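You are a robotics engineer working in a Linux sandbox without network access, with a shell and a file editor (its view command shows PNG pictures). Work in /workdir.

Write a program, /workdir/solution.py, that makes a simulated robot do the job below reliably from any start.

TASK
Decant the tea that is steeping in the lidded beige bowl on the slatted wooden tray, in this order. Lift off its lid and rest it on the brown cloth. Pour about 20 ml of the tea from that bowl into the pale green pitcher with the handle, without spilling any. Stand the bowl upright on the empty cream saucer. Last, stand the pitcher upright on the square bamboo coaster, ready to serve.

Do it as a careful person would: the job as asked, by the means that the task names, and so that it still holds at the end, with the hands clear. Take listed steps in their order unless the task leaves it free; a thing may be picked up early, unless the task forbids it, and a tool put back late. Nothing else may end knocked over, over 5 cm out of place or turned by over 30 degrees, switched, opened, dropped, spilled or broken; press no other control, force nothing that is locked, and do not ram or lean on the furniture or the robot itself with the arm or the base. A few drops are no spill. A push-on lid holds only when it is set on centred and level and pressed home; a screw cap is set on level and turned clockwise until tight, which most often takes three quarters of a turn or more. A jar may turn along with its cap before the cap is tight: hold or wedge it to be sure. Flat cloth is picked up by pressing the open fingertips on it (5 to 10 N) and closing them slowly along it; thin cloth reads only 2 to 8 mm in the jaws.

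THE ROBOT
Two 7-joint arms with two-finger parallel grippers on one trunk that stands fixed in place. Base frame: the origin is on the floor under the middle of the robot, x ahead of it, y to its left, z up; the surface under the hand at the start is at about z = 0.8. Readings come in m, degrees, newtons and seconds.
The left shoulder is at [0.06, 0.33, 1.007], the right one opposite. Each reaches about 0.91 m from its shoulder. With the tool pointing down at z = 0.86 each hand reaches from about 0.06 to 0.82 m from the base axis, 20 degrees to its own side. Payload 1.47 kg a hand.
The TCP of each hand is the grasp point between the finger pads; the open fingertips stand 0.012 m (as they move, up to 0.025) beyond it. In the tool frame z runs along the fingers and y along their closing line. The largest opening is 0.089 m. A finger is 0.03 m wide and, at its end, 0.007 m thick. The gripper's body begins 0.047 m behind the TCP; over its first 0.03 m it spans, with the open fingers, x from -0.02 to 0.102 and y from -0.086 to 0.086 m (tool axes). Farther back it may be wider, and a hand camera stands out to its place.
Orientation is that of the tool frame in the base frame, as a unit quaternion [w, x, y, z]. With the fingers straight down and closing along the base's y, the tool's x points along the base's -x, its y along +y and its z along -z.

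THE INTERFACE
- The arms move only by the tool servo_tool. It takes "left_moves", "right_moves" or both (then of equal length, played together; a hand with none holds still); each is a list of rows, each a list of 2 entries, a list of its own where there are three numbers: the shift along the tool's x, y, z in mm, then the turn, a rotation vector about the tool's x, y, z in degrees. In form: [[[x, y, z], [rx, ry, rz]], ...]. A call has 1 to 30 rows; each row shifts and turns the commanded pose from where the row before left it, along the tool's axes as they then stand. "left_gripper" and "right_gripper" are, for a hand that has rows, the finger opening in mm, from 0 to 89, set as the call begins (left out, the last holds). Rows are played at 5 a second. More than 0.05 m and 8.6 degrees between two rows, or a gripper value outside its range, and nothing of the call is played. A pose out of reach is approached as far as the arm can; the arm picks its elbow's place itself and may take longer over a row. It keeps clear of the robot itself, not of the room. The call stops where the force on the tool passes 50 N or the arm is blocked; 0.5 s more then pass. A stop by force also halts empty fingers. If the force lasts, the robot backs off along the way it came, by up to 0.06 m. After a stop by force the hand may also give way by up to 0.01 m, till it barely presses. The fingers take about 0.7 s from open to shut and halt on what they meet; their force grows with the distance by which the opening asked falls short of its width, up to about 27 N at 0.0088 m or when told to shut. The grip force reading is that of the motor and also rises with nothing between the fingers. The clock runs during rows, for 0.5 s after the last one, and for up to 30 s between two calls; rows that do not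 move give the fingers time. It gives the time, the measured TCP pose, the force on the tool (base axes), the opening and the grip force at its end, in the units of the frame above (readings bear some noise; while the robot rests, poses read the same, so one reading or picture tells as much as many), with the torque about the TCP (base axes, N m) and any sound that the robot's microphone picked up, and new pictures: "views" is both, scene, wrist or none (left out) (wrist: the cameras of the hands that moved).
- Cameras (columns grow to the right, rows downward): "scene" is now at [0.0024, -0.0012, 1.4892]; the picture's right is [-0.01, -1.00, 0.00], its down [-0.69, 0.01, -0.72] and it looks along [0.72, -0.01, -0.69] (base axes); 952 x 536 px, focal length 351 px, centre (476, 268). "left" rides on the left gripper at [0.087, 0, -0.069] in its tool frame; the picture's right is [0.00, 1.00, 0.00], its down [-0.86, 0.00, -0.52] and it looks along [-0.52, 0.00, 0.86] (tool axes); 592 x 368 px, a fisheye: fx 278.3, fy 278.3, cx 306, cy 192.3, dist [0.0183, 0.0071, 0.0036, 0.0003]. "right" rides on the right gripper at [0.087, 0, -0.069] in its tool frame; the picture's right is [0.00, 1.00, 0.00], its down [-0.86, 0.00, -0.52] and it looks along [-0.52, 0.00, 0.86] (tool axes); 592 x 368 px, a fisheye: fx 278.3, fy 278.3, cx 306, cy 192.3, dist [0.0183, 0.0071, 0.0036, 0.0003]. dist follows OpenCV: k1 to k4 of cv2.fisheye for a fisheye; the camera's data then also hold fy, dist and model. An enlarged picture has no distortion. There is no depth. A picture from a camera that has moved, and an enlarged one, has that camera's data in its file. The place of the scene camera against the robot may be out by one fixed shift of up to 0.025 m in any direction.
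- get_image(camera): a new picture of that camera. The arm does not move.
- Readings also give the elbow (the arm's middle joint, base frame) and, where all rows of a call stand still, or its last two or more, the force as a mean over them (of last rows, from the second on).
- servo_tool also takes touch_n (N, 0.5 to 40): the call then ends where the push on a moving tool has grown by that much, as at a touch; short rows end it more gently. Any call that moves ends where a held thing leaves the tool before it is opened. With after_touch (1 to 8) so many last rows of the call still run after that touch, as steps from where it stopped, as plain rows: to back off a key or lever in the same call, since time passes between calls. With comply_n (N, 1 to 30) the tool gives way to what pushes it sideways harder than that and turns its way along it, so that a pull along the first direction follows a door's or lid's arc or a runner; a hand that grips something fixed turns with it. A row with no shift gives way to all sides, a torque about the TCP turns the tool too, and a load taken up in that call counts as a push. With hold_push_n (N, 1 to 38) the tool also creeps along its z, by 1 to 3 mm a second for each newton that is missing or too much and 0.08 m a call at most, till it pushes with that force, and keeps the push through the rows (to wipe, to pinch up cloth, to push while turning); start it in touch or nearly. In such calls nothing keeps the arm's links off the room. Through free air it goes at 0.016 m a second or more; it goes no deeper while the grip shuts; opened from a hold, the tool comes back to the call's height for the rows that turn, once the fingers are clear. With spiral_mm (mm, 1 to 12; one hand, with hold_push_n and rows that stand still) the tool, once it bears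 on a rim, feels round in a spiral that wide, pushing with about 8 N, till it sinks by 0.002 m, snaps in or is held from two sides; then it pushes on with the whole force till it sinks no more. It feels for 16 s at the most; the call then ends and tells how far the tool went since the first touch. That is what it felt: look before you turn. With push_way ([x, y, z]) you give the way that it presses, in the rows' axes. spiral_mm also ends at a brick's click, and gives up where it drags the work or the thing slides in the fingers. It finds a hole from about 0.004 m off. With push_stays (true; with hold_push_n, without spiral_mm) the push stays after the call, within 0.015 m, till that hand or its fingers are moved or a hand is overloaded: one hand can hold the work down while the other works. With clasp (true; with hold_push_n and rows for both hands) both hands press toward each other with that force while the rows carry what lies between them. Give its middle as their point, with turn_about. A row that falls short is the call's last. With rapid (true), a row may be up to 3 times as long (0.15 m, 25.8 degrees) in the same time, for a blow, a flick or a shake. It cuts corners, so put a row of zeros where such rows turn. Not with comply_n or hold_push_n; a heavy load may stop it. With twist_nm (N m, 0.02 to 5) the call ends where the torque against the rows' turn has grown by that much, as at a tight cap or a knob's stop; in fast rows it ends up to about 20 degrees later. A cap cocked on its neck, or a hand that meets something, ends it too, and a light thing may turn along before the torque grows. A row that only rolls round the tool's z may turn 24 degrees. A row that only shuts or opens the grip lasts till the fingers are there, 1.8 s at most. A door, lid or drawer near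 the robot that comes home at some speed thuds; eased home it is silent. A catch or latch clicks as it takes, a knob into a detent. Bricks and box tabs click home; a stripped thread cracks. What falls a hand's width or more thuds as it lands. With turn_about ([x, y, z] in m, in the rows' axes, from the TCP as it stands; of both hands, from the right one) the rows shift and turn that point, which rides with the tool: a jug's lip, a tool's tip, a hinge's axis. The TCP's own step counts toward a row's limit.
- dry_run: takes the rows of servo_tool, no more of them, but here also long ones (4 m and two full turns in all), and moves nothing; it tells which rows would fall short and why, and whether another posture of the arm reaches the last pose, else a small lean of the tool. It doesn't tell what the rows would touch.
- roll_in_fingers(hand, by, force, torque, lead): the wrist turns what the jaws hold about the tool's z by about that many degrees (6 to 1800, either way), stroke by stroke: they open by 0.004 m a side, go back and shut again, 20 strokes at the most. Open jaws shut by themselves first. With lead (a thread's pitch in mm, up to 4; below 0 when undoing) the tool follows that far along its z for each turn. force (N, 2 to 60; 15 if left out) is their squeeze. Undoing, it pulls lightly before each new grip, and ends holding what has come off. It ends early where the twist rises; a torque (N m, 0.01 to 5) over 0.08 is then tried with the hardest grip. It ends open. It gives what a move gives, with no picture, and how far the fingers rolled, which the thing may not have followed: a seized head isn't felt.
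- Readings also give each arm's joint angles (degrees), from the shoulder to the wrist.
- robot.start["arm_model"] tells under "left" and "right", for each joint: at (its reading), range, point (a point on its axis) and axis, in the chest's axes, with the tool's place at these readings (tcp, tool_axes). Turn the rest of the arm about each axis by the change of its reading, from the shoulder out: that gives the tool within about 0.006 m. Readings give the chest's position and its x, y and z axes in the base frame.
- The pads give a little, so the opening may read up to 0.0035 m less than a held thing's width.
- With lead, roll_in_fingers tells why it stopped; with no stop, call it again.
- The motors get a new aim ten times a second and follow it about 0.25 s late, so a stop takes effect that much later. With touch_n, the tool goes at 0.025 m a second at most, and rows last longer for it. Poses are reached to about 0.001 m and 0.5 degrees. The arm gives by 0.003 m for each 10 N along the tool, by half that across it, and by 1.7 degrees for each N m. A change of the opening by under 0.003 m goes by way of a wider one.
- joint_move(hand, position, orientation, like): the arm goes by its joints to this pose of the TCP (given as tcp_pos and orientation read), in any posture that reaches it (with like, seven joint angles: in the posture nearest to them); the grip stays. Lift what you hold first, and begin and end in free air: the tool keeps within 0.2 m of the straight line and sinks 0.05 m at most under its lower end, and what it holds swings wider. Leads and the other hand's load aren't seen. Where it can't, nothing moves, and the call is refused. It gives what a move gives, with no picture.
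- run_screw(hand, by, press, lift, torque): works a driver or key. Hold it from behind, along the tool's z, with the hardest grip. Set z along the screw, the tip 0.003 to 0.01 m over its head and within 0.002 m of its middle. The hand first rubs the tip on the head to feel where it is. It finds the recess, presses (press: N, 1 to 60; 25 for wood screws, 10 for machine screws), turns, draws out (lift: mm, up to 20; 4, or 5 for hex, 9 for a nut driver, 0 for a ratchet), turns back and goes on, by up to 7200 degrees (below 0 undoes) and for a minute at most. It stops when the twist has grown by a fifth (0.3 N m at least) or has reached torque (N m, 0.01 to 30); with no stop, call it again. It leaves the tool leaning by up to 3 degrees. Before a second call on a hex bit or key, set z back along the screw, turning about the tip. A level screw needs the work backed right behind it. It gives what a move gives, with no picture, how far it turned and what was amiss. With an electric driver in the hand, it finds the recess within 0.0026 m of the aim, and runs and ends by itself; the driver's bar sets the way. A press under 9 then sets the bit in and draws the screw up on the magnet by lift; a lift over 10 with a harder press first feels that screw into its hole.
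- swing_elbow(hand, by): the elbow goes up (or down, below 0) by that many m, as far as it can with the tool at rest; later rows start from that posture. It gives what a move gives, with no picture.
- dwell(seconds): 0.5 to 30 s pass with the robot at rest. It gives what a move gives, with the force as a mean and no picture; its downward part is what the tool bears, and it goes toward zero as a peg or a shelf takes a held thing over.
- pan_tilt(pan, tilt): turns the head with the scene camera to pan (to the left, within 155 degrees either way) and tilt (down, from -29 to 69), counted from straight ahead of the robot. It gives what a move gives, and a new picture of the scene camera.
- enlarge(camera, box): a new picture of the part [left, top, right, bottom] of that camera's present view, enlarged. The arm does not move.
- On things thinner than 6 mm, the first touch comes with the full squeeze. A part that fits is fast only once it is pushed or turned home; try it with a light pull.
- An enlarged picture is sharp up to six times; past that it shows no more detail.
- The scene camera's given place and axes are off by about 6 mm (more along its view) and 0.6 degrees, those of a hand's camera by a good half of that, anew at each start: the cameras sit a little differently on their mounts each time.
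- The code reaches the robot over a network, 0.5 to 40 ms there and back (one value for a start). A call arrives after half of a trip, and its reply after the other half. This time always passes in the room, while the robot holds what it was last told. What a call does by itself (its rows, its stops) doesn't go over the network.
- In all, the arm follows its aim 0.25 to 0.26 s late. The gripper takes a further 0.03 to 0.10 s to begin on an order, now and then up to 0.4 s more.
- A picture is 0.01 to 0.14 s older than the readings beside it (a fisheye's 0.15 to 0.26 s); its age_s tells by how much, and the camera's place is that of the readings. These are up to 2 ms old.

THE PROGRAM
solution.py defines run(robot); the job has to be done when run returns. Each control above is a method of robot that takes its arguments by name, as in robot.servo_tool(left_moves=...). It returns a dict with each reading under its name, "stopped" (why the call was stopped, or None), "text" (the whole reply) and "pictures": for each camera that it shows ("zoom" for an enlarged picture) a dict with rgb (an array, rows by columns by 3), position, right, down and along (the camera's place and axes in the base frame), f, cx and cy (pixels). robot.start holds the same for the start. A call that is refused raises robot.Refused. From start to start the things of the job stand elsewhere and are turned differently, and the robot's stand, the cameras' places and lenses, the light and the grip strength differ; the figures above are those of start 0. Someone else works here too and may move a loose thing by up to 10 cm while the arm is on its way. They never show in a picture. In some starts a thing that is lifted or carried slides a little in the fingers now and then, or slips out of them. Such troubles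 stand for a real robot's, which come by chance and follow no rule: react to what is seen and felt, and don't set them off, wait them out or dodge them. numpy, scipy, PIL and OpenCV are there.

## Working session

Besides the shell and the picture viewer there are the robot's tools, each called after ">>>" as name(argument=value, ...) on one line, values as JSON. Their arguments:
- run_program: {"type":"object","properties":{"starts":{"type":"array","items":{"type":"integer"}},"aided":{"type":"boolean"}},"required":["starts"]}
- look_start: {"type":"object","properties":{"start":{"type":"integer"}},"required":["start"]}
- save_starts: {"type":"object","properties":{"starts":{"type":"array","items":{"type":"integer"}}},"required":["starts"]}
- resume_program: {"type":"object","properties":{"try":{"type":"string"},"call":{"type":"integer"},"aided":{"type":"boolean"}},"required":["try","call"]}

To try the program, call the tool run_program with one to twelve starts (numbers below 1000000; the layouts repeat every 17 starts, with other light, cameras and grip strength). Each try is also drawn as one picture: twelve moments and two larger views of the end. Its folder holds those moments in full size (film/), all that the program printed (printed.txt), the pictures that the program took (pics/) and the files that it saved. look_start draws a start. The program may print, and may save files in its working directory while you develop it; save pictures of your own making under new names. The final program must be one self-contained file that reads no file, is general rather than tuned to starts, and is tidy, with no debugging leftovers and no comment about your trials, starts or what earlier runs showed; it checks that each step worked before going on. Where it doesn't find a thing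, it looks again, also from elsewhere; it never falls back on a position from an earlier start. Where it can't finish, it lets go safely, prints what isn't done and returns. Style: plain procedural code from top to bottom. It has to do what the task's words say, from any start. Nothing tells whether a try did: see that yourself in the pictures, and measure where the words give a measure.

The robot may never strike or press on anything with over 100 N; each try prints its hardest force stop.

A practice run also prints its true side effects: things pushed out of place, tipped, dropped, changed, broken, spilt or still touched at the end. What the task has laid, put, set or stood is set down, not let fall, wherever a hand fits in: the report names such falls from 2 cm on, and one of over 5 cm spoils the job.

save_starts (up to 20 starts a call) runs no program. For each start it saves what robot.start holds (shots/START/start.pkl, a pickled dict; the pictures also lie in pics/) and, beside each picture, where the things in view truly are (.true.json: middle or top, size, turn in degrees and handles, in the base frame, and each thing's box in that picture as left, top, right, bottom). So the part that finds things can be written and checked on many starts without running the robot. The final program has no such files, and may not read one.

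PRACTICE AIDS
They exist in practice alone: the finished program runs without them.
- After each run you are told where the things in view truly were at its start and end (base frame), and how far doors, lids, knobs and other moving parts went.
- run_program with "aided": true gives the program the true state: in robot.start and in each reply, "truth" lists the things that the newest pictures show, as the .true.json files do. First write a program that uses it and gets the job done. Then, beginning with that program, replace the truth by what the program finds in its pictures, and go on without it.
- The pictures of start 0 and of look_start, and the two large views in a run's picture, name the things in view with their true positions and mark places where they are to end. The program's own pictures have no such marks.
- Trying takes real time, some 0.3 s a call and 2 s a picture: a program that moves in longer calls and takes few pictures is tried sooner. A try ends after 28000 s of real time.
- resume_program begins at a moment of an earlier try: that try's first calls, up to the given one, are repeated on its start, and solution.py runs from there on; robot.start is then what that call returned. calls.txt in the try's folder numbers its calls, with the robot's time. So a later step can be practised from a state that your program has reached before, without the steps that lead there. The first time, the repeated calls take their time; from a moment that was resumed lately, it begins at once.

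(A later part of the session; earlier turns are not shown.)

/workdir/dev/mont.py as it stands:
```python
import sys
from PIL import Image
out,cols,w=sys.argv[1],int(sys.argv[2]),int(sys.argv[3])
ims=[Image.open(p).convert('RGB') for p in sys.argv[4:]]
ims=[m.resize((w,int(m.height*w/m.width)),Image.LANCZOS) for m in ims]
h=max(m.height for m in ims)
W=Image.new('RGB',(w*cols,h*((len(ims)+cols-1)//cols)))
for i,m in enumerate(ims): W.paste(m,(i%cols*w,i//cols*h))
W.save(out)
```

View /workdir/dev/m.png

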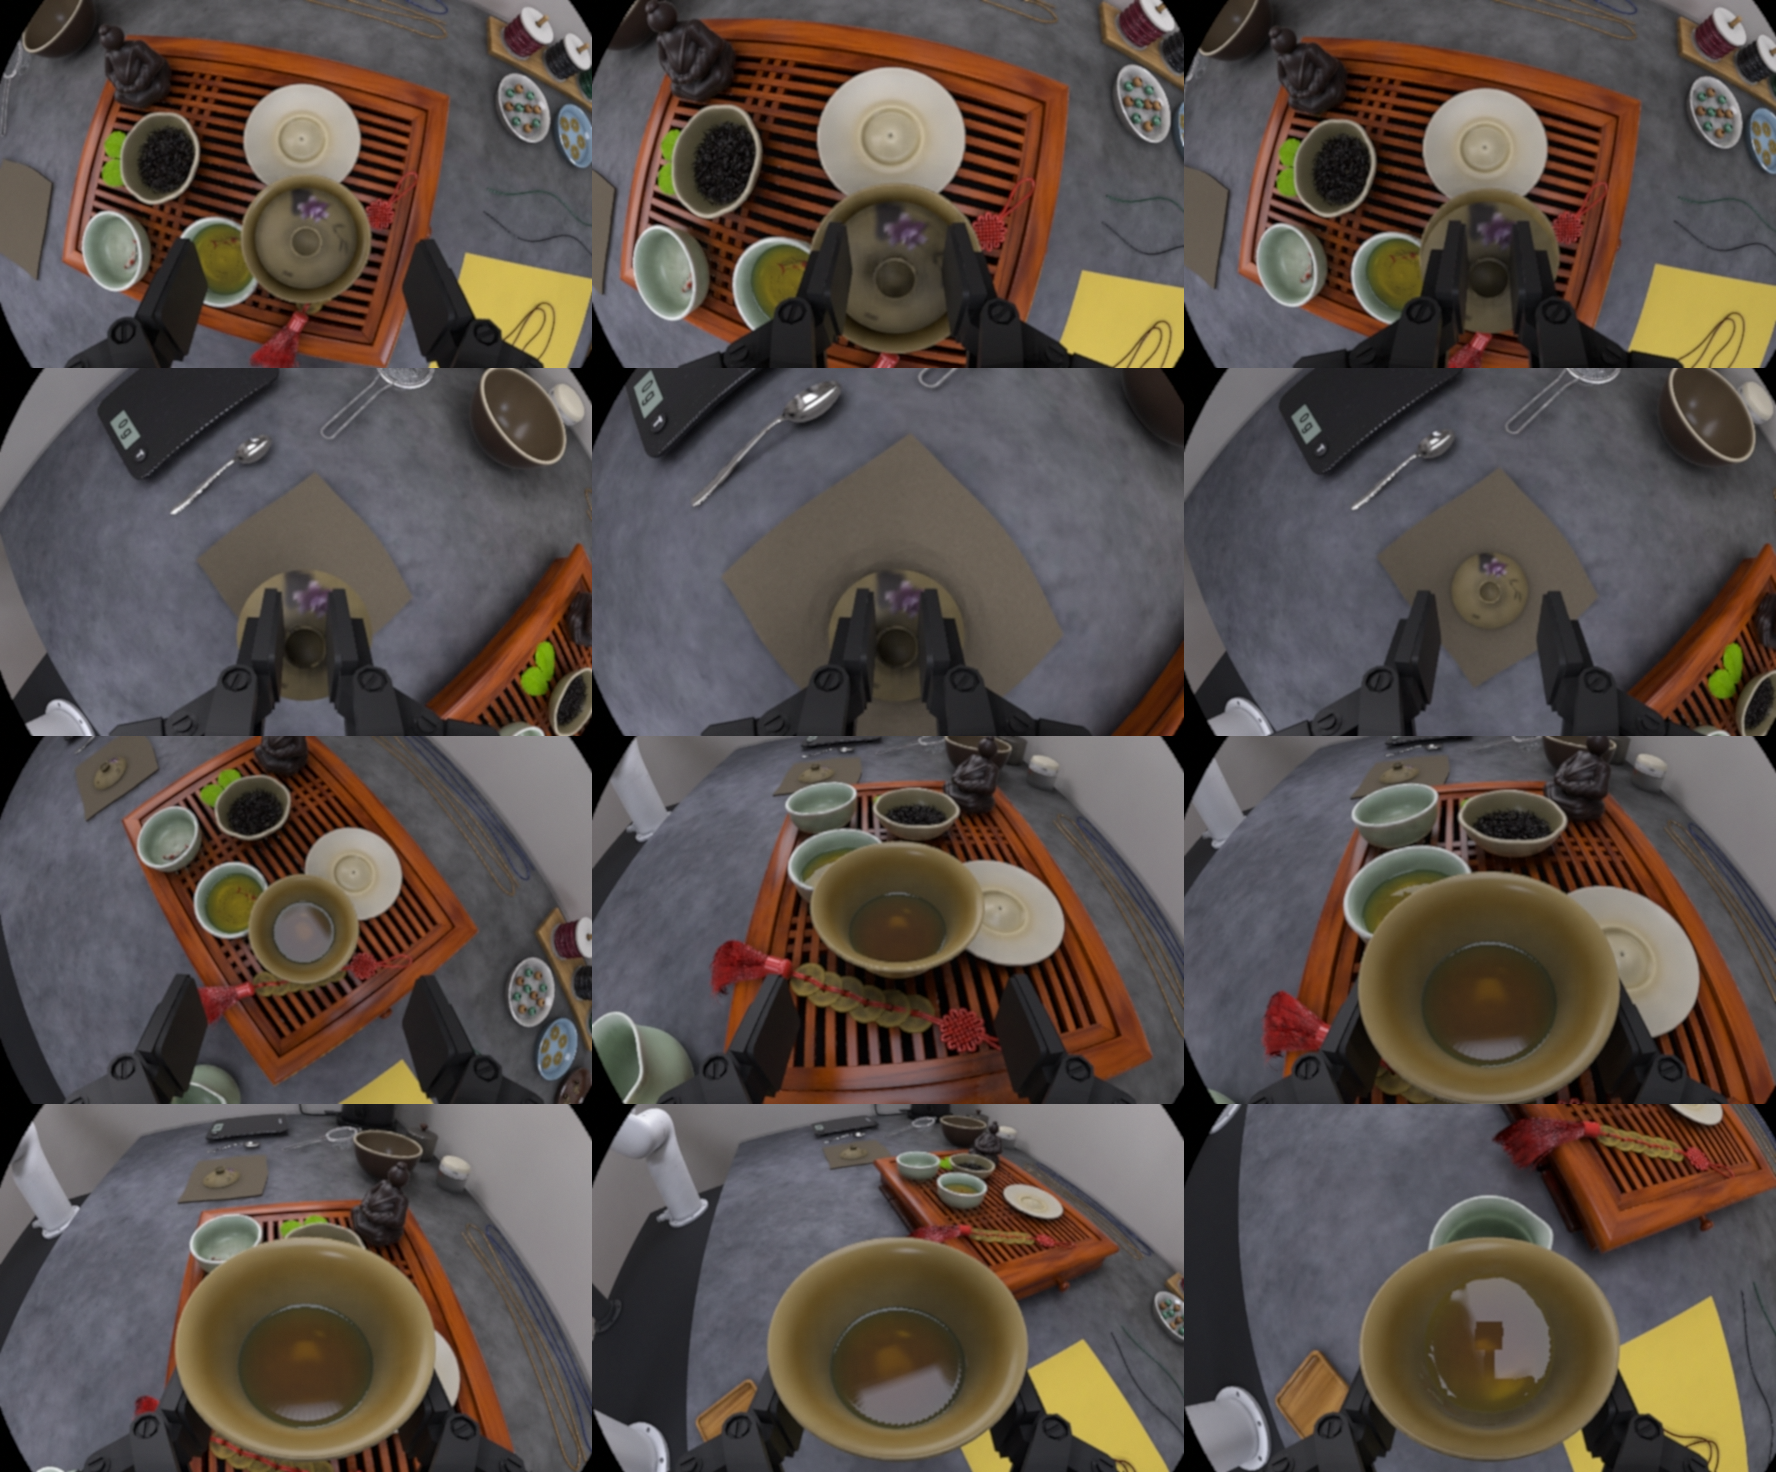

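View /workdir/dev/m2.png

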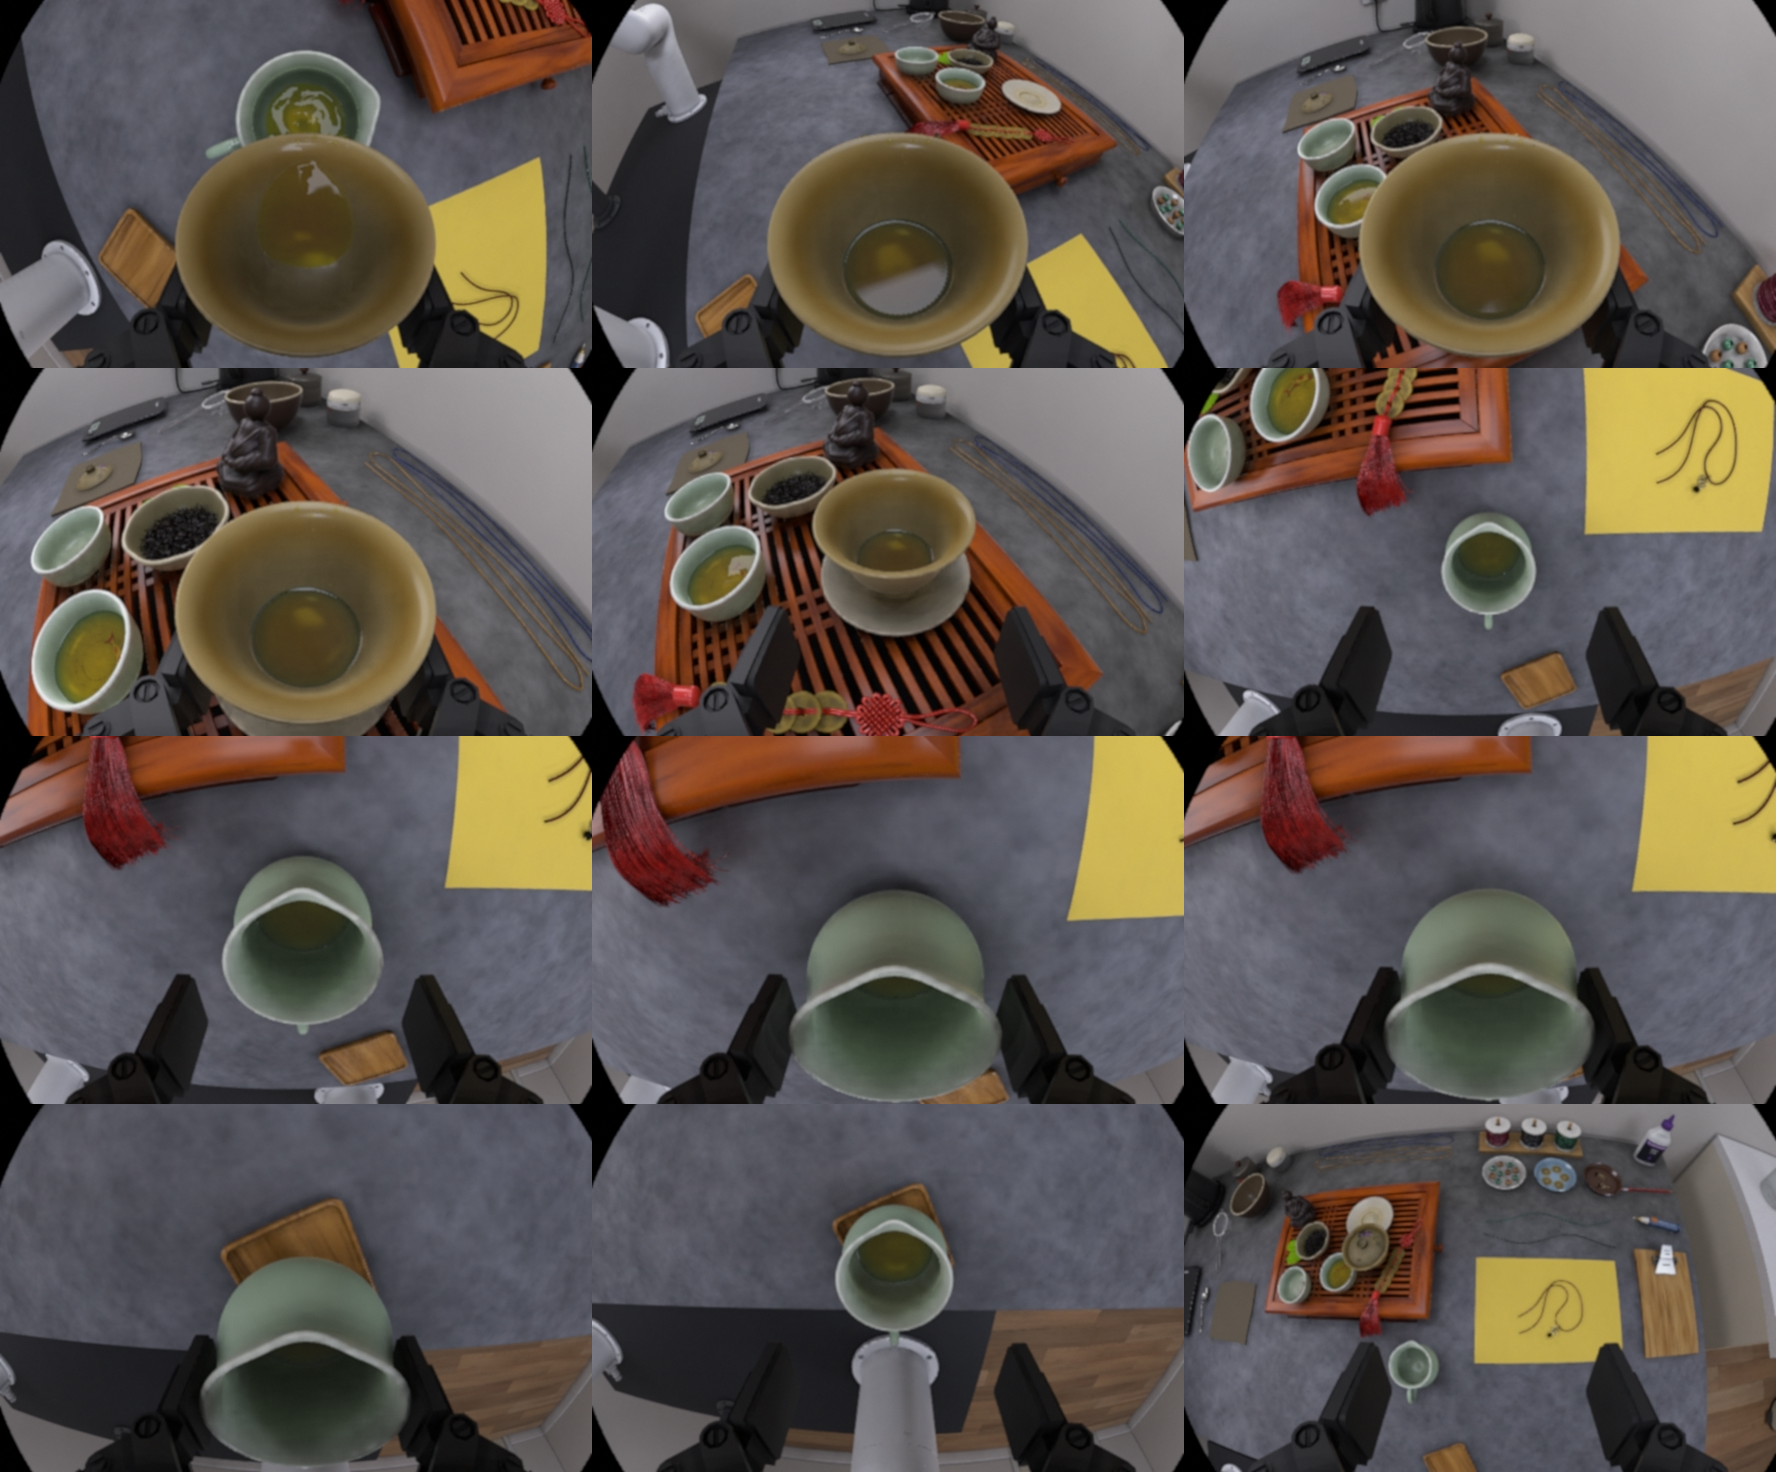

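```bash
cd /workdir && P=runs/009_start5/pics && python3 dev/mont.py dev/m.png 2 900 $P/005_scene.png $P/050_scene.png $P/068_scene.png $P/090_scene.png && python3 dev/mont.py dev/m2.png 3 592 $P/039_zoom.png $P/061_zoom.png $P/078_zoom.png $P/051_zoom.png $P/053_zoom.png $P/007_zoom.png; cat dev/t1.py; cat dev/table.py; python3 dev/table.py
```

```text
import sys; sys.path.insert(0,'dev')
from geo import *
from scipy.spatial.transform import Rotation as Rot
d='runs/004_start0/'
pics=[load(d+n+'.pkl') for n in ['lid0','tea0','tea1','tea3']]+[load('runs/003_start0/side1.pkl'),load('runs/002_start0/w_bowl.pkl')]
def toolR(p):
    if 'read' in p:
        q=p['read']['right_orientation']; return Rot.from_quat([q[1],q[2],q[3],q[0]]).as_matrix()
    return np.diag([-1.,1,-1])
def corr(p,x):
    R=toolR(p); D=R@Rot.from_rotvec(x[3:6]).as_matrix()@R.T
    return dict(p,position=p['position']+R@x[:3],right=D@p['right'],down=D@p['down'],along=D@p['along'])
x=np.array([0,0,0,0,0,0,0.674,-0.177,0.905,0.046])
for w in (20,12,6,4,3):
    E=[edges(corr(p,x),x[6:9],x[9],w)[0] for p in pics]
    def res(x):
        o=[(np.linalg.norm(onz(corr(p,x),e,x[8])[:,:2]-x[6:8],axis=1)-x[9])*1000 for p,e in zip(pics,E)]
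        return np.concatenate(o+[x[:3]/0.003,x[3:6]/0.005])
    s=least_squares(res,x,loss='cauchy',f_scale=0.3,x_scale=0.001); x=s.x; print(w,np.round(x*1000,2),np.median(abs(s.fun)))
np.save('dev/cal0.npy',x)
y=np.array([0.873,0.029])
for w in (25,12,6,4):
    E=[edges(corr(p,x),[x[6],x[7],y[0]],y[1],w)[0] for p in pics[1:4]]
    def res(y): return np.concatenate([(np.linalg.norm(onz(corr(p,x),e,y[0])[:,:2]-x[6:8],axis=1)-y[1])*1000 for p,e in zip(pics[1:4],E)])
    s=least_squares(res,y,loss='cauchy',f_scale=0.2,x_scale=0.001); y=s.x; print(w,np.round(y*1000,2),np.median(abs(s.fun)))
ims=[draw(corr(p,x),[(x[6:9],x[9]),([x[6],x[7],y[0]],y[1])]) for p in pics]
cv2.imwrite('dev/m.png',np.vstack([np.hstack(ims[:3]),np.hstack(ims[3:])])[:,:,::-1])
import json,pickle,glob,sys
for s in sorted(int(p.split('/')[1]) for p in glob.glob('shots/*')):
    T={}
    for c in ['scene','left','right']:
        for t in json.load(open(f'shots/{s}/pics/000_{c}.true.json'))['things']:
            T[t['name']]=t
    st=pickle.load(open(f'shots/{s}/start.pkl','rb'))
    print('---',s,st['left_tcp_pos'],st['right_tcp_pos'],st['head pan, tilt'],st['chest position'],st['chest axes'][0], st['pictures']['scene']['f'])
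    for n,t in T.items():
        if 'tassel' in n and n!='third tassel lock tip': continue
        print('   ',n,t['centre'],t.get('size'),t.get('yaw'),t.get('foot_top_z'),t.get('handles',''))
--- 0 [0.3853, 0.0705, 1.1235] [0.3343, -0.2038, 1.1668] [-0.7, 43.9] [0.0, -0.0001, 1.0068] [1.0, -0.0002, 0.0] 351.2
    gaiwan lid [0.674, -0.177, 0.909] [0.074, 0.074, 0.023] -90.0 [0.898, 0.921] [[0.674, -0.177, 0.917]]
    tea cloth [0.563, 0.282, 0.803] None None None 
    gaiwan bowl [0.674, -0.177, 0.878] [0.092, 0.092, 0.057] -90.0 [0.85, 0.906] 
    tea pitcher [0.37, -0.004, 0.837] [0.109, 0.08, 0.074] 112.0 [0.8, 0.874] 
    gaiwan saucer [0.756, -0.153, 0.857] [0.103, 0.103, 0.014] -90.0 [0.85, 0.864] 
    bamboo coaster [0.407, -0.232, 0.804] [0.085, 0.085, 0.008] 33.0 [0.8, 0.808] 
    tea cup [0.61, -0.005, 0.866] [0.076, 0.076, 0.033] -90.0 [0.85, 0.883] 
    third tassel lock tip [0.536, -0.176, 0.842] None None None 
--- 1 [0.3759, 0.1099, 1.1138] [0.355, -0.1652, 1.1869] [2.8, 55.7] [-0.0001, 0.0, 1.0071] [1.0, -0.0002, 0.0] 370.6
    gaiwan lid [0.674, -0.177, 0.909] [0.074, 0.074, 0.023] -90.0 [0.898, 0.921] [[0.674, -0.177, 0.917]]
    tea cloth [0.563, 0.282, 0.803] None None None 
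    gaiwan bowl [0.674, -0.177, 0.878] [0.092, 0.092, 0.057] -90.0 [0.85, 0.906] 
    tea pitcher [0.406, 0.113, 0.837] [0.109, 0.08, 0.074] 78.0 [0.8, 0.874] 
    gaiwan saucer [0.768, -0.155, 0.857] [0.103, 0.103, 0.014] -11.0 [0.85, 0.864] 
    bamboo coaster [0.235, -0.218, 0.804] [0.085, 0.085, 0.008] 5.0 [0.8, 0.808] 
    tea cup [0.61, -0.005, 0.866] [0.076, 0.076, 0.033] -90.0 [0.85, 0.883] 
    third tassel lock tip [0.536, -0.176, 0.842] None None None 
--- 2 [0.3629, 0.1473, 1.1563] [0.3452, -0.1845, 1.111] [18.7, 57.2] [0.0001, -0.0001, 1.0071] [1.0, -0.0002, 0.0] 405.0
    gaiwan lid [0.674, -0.177, 0.909] [0.074, 0.074, 0.023] -90.0 [0.898, 0.921] [[0.674, -0.177, 0.917]]
    tea cloth [0.563, 0.282, 0.803] None None None 
    gaiwan bowl [0.674, -0.177, 0.878] [0.092, 0.092, 0.057] -90.0 [0.85, 0.906] 
    tea pitcher [0.258, 0.004, 0.837] [0.109, 0.08, 0.074] 138.0 [0.8, 0.874] 
    gaiwan saucer [0.756, -0.153, 0.857] [0.103, 0.103, 0.014] -90.0 [0.85, 0.864] 
    bamboo coaster [0.442, -0.126, 0.804] [0.085, 0.085, 0.008] 131.0 [0.8, 0.808] 
    third tassel lock tip [0.536, -0.176, 0.842] None None None 
--- 3 [0.3798, 0.0951, 1.1818] [0.3358, -0.2014, 1.1967] [-9.0, 47.8] [0.0, 0.0001, 1.007] [1.0, -0.0002, 0.0] 409.5
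    gaiwan lid [0.674, -0.177, 0.909] [0.074, 0.074, 0.023] -90.0 [0.898, 0.921] [[0.674, -0.177, 0.917]]
    tea cloth [0.563, 0.282, 0.803] None None None 
    gaiwan bowl [0.674, -0.177, 0.878] [0.092, 0.092, 0.057] -90.0 [0.85, 0.906] 
    tea pitcher [0.404, 0.03, 0.837] [0.109, 0.08, 0.074] -91.0 [0.8, 0.874] 
    gaiwan saucer [0.756, -0.153, 0.857] [0.103, 0.103, 0.014] -90.0 [0.85, 0.864] 
    bamboo coaster [0.469, -0.311, 0.804] [0.085, 0.085, 0.008] -2.0 [0.8, 0.808] 
    tea cup [0.61, -0.005, 0.866] [0.076, 0.076, 0.033] -90.0 [0.85, 0.883] 
    third tassel lock tip [0.536, -0.176, 0.842] None None None 
--- 4 [0.3747, 0.1138, 1.1878] [0.3288, -0.6268, 1.1792] [-11.0, 57.0] [0.0001, 0.0001, 1.007] [1.0, -0.0002, 0.0] 403.5
    gaiwan lid [0.674, -0.227, 0.909] [0.074, 0.074, 0.023] -90.0 [0.898, 0.921] [[0.674, -0.227, 0.917]]
    tea cloth [0.563, 0.232, 0.803] None None None 
    gaiwan bowl [0.674, -0.227, 0.878] [0.092, 0.092, 0.057] -90.0 [0.85, 0.906] 
    tea pitcher [0.291, 0.133, 0.837] [0.109, 0.08, 0.074] -107.0 [0.8, 0.874] 
    gaiwan saucer [0.756, -0.203, 0.857] [0.103, 0.103, 0.014] -90.0 [0.85, 0.864] 
    bamboo coaster [0.426, -0.178, 0.804] [0.085, 0.085, 0.008] 30.0 [0.8, 0.808] 
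    tea cup [0.61, -0.055, 0.866] [0.076, 0.076, 0.033] -90.0 [0.85, 0.883] 
--- 5 [0.3852, 0.0712, 1.1204] [0.3438, -0.3097, 1.1117] [5.6, 47.9] [0.0002, 0.0, 1.007] [1.0, -0.0002, 0.0] 381.3
    gaiwan lid [0.674, -0.177, 0.909] [0.074, 0.074, 0.023] -90.0 [0.898, 0.921] [[0.674, -0.177, 0.917]]
    tea cloth [0.563, 0.282, 0.803] None None None 
    gaiwan bowl [0.674, -0.177, 0.878] [0.092, 0.092, 0.057] -90.0 [0.85, 0.906] 
    tea pitcher [0.458, -0.267, 0.837] [0.109, 0.08, 0.074] 177.0 [0.8, 0.874] 
    gaiwan saucer [0.756, -0.153, 0.857] [0.103, 0.103, 0.014] -90.0 [0.85, 0.864] 
    bamboo coaster [0.273, -0.329, 0.804] [0.085, 0.085, 0.008] -156.0 [0.8, 0.808] 
    tea cup [0.61, -0.005, 0.866] [0.076, 0.076, 0.033] -90.0 [0.85, 0.883] 
    third tassel lock tip [0.536, -0.176, 0.842] None None None 
--- 6 [0.3659, 0.1399, 1.1729] [0.3694, -0.1303, 1.1252] [14.2, 60.1] [0.0, -0.0, 1.0071] [1.0, 0.0, 0.0] 411.1
    gaiwan lid [0.675, -0.076, 0.909] [0.074, 0.074, 0.023] -90.0 [0.898, 0.921] [[0.674, -0.076, 0.917]]
    tea cloth [0.563, 0.382, 0.803] None None None 
    gaiwan bowl [0.674, -0.076, 0.878] [0.092, 0.092, 0.057] -90.0 [0.85, 0.906] 
    tea pitcher [0.267, -0.052, 0.837] [0.109, 0.08, 0.074] -176.0 [0.8, 0.874] 
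    gaiwan saucer [0.78, -0.053, 0.857] [0.103, 0.103, 0.014] -6.0 [0.85, 0.864] 
    bamboo coaster [0.272, -0.198, 0.804] [0.085, 0.085, 0.008] -57.0 [0.8, 0.808] 
    third tassel lock tip [0.536, -0.076, 0.842] None None None 
--- 7 [0.3729, 0.1197, 1.2135] [0.3391, -0.6173, 1.1561] [22.3, 64.7] [-0.0001, -0.0001, 1.0069] [1.0, -0.0002, 0.0] 323.4
    gaiwan lid [0.674, -0.177, 0.909] [0.074, 0.074, 0.023] -90.0 [0.898, 0.921] [[0.674, -0.177, 0.917]]
    tea cloth [0.563, 0.282, 0.803] None None None 
    gaiwan bowl [0.674, -0.177, 0.878] [0.092, 0.092, 0.057] -90.0 [0.85, 0.906] 
    tea pitcher [0.298, 0.06, 0.837] [0.109, 0.08, 0.074] -86.0 [0.8, 0.874] 
    gaiwan saucer [0.756, -0.153, 0.857] [0.103, 0.103, 0.014] -90.0 [0.85, 0.864] 
    bamboo coaster [0.341, -0.099, 0.804] [0.085, 0.085, 0.008] -152.0 [0.8, 0.808] 
    tea cup [0.61, -0.005, 0.866] [0.076, 0.076, 0.033] -90.0 [0.85, 0.883] 
    yellow paper sheet [0.585, -0.52, 0.8] None None None 
    burgundy satin cord [0.592, -0.528, 0.802] None None None 
--- 8 [0.3762, 0.1088, 1.1893] [0.4041, -0.2774, 1.1088] [-3.9, 55.3] [-0.0, -0.0, 1.0069] [1.0, -0.0002, 0.0] 378.1
    gaiwan lid [0.724, -0.227, 0.909] [0.074, 0.074, 0.023] -90.0 [0.898, 0.921] [[0.724, -0.227, 0.917]]
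    tea cloth [0.613, 0.232, 0.803] None None None 
    gaiwan bowl [0.724, -0.227, 0.878] [0.092, 0.092, 0.057] -90.0 [0.85, 0.906] 
    tea pitcher [0.34, -0.031, 0.837] [0.109, 0.08, 0.074] 138.0 [0.8, 0.874] 
    gaiwan saucer [0.806, -0.203, 0.857] [0.103, 0.103, 0.014] -90.0 [0.85, 0.864] 
    bamboo coaster [0.438, -0.292, 0.804] [0.085, 0.085, 0.008] 92.0 [0.8, 0.808] 
    third tassel lock tip [0.586, -0.226, 0.842] None None None 
--- 9 [0.3203, -0.0022, 1.214] [0.294, -0.2588, 1.1723] [-21.4, 46.5] [-0.0002, -0.0001, 1.0069] [1.0, -0.0002, 0.0] 417.6
    gaiwan lid [0.724, -0.227, 0.909] [0.074, 0.074, 0.023] -90.0 [0.898, 0.921] [[0.724, -0.227, 0.917]]
    tea cloth [0.613, 0.232, 0.803] None None None 
    gaiwan bowl [0.724, -0.227, 0.878] [0.092, 0.092, 0.057] -90.0 [0.85, 0.906] 
    tea pitcher [0.423, -0.274, 0.837] [0.109, 0.08, 0.074] 88.0 [0.8, 0.874] 
    gaiwan saucer [0.806, -0.203, 0.857] [0.103, 0.103, 0.014] -90.0 [0.85, 0.864] 
    bamboo coaster [0.421, -0.574, 0.804] [0.085, 0.085, 0.008] -131.0 [0.8, 0.808] 
    third tassel lock tip [0.586, -0.226, 0.842] None None None 
--- 10 [0.3789, 0.099, 1.2117] [0.3413, -0.192, 1.1885] [-2.4, 46.7] [0.0001, 0.0001, 1.007] [1.0, -0.0002, 0.0] 323.9
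    gaiwan lid [0.674, -0.227, 0.909] [0.074, 0.074, 0.023] -90.0 [0.898, 0.921] [[0.674, -0.227, 0.917]]
    tea cloth [0.563, 0.232, 0.803] None None None 
    gaiwan bowl [0.674, -0.227, 0.878] [0.092, 0.092, 0.057] -90.0 [0.85, 0.906] 
    tea pitcher [0.392, 0.028, 0.837] [0.109, 0.08, 0.074] -98.0 [0.8, 0.874] 
    gaiwan saucer [0.756, -0.203, 0.857] [0.103, 0.103, 0.014] -90.0 [0.85, 0.864] 
    bamboo coaster [0.472, -0.278, 0.804] [0.085, 0.085, 0.008] 43.0 [0.8, 0.808] 
    third tassel lock tip [0.536, -0.226, 0.842] None None None 
    first charm coin [0.613, -0.245, 0.852] None None None 
--- 11 [0.3817, 0.0872, 1.2115] [0.3492, -0.1776, 1.1137] [2.6, 56.5] [0.0001, -0.0002, 1.0071] [1.0, -0.0002, 0.0] 404.4
    gaiwan lid [0.674, -0.177, 0.909] [0.074, 0.074, 0.023] -90.0 [0.898, 0.921] [[0.674, -0.177, 0.917]]
    tea cloth [0.563, 0.282, 0.803] None None None 
    gaiwan bowl [0.674, -0.177, 0.878] [0.092, 0.092, 0.057] -90.0 [0.85, 0.906] 
    tea pitcher [0.444, -0.098, 0.837] [0.109, 0.08, 0.074] 175.0 [0.8, 0.874] 
    gaiwan saucer [0.756, -0.153, 0.857] [0.103, 0.103, 0.014] -90.0 [0.85, 0.864] 
    bamboo coaster [0.326, -0.238, 0.804] [0.085, 0.085, 0.008] 73.0 [0.8, 0.808] 
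    third tassel lock tip [0.536, -0.176, 0.842] None None None 
--- 12 [0.3781, 0.1017, 1.1921] [0.3215, -0.6333, 1.1367] [-10.3, 54.8] [0.0, 0.0, 1.0069] [1.0, -0.0002, 0.0] 387.7
    gaiwan lid [0.674, -0.227, 0.909] [0.074, 0.074, 0.023] -90.0 [0.898, 0.921] [[0.674, -0.227, 0.917]]
    tea cloth [0.563, 0.232, 0.803] None None None 
    gaiwan bowl [0.674, -0.227, 0.878] [0.092, 0.092, 0.057] -90.0 [0.85, 0.906] 
    tea pitcher [0.315, 0.162, 0.837] [0.109, 0.08, 0.074] -42.0 [0.8, 0.874] 
    gaiwan saucer [0.756, -0.203, 0.857] [0.103, 0.103, 0.014] -90.0 [0.85, 0.864] 
    bamboo coaster [0.441, -0.324, 0.804] [0.085, 0.085, 0.008] 161.0 [0.8, 0.808] 
    tea cup [0.61, -0.055, 0.866] [0.076, 0.076, 0.033] -90.0 [0.85, 0.883] 
    yellow paper sheet [0.585, -0.57, 0.8] None None None 
    burgundy satin cord [0.592, -0.578, 0.802] None None None 
--- 13 [0.3787, 0.0995, 1.1608] [0.3265, -0.216, 1.1551] [-3.6, 44.9] [-0.0003, 0.0001, 1.0069] [1.0, -0.0002, 0.0] 333.4
    gaiwan lid [0.674, -0.127, 0.909] [0.074, 0.074, 0.023] -90.0 [0.898, 0.921] [[0.674, -0.127, 0.917]]
    tea cloth [0.563, 0.332, 0.803] None None None 
    gaiwan bowl [0.674, -0.127, 0.878] [0.092, 0.092, 0.057] -90.0 [0.85, 0.906] 
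    tea pitcher [0.332, -0.075, 0.837] [0.109, 0.08, 0.074] 67.0 [0.8, 0.874] 
    gaiwan saucer [0.756, -0.103, 0.857] [0.103, 0.103, 0.014] -90.0 [0.85, 0.864] 
    bamboo coaster [0.295, -0.279, 0.804] [0.085, 0.085, 0.008] 92.0 [0.8, 0.808] 
    tea cup [0.61, 0.045, 0.866] [0.076, 0.076, 0.033] -90.0 [0.85, 0.883] 
    third tassel lock tip [0.536, -0.126, 0.842] None None None 
--- 14 [0.385, 0.0729, 1.2004] [0.3751, -0.2709, 1.1183] [13.0, 58.6] [0.0, 0.0, 1.007] [1.0, -0.0002, 0.0] 398.5
    gaiwan lid [0.674, -0.227, 0.909] [0.074, 0.074, 0.023] -90.0 [0.898, 0.921] [[0.674, -0.227, 0.917]]
    tea cloth [0.563, 0.232, 0.803] None None None 
    gaiwan bowl [0.674, -0.227, 0.878] [0.092, 0.092, 0.057] -90.0 [0.85, 0.906] 
    tea pitcher [0.379, -0.041, 0.837] [0.109, 0.08, 0.074] -88.0 [0.8, 0.874] 
    gaiwan saucer [0.756, -0.203, 0.857] [0.103, 0.103, 0.014] -90.0 [0.85, 0.864] 
    bamboo coaster [0.337, -0.251, 0.804] [0.085, 0.085, 0.008] -55.0 [0.8, 0.808] 
    third tassel lock tip [0.536, -0.226, 0.842] None None None 
--- 15 [0.3783, 0.1013, 1.1534] [0.3353, -0.6207, 1.1653] [6.1, 48.4] [-0.0002, -0.0001, 1.0072] [1.0, -0.0002, 0.0] 337.7
    gaiwan lid [0.674, -0.177, 0.909] [0.074, 0.074, 0.023] -90.0 [0.898, 0.921] [[0.674, -0.177, 0.917]]
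    tea cloth [0.563, 0.282, 0.803] None None None 
    gaiwan bowl [0.674, -0.177, 0.878] [0.092, 0.092, 0.057] -90.0 [0.85, 0.906] 
    tea pitcher [0.375, 0.056, 0.837] [0.109, 0.08, 0.074] 8.0 [0.8, 0.874] 
    gaiwan saucer [0.756, -0.153, 0.857] [0.103, 0.103, 0.014] -90.0 [0.85, 0.864] 
    bamboo coaster [0.272, -0.112, 0.804] [0.085, 0.085, 0.008] -155.0 [0.8, 0.808] 
    tea cup [0.635, -0.112, 0.866] [0.075, 0.075, 0.033] -90.0 [0.85, 0.883] 
    filigree pendant [0.542, -0.526, 0.801] [0.017, 0.017, 0.001] -52.0 [0.8, 0.802] 
    green leaf [0.681, 0.027, 0.851] [0.052, 0.03, 0.002] -90.0 [0.85, 0.852] 
    third tassel lock tip [0.536, -0.176, 0.842] None None None 
--- 16 [0.3376, 0.1985, 1.1946] [0.3621, -0.5927, 1.1811] [3.6, 56.3] [-0.0001, -0.0002, 1.007] [1.0, -0.0002, 0.0] 414.0
    gaiwan lid [0.674, -0.177, 0.909] [0.074, 0.074, 0.023] -90.0 [0.898, 0.921] [[0.674, -0.177, 0.917]]
    tea cloth [0.563, 0.282, 0.803] None None None 
    gaiwan bowl [0.674, -0.177, 0.878] [0.092, 0.092, 0.057] -90.0 [0.85, 0.906] 
    tea pitcher [0.356, 0.202, 0.837] [0.109, 0.08, 0.074] -109.0 [0.8, 0.874] 
    gaiwan saucer [0.756, -0.153, 0.857] [0.103, 0.103, 0.014] -90.0 [0.85, 0.864] 
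    bamboo coaster [0.298, -0.08, 0.804] [0.085, 0.085, 0.008] 23.0 [0.8, 0.808] 
    yellow paper sheet [0.585, -0.52, 0.8] None None None 
    burgundy satin cord [0.592, -0.528, 0.802] None None None 
```

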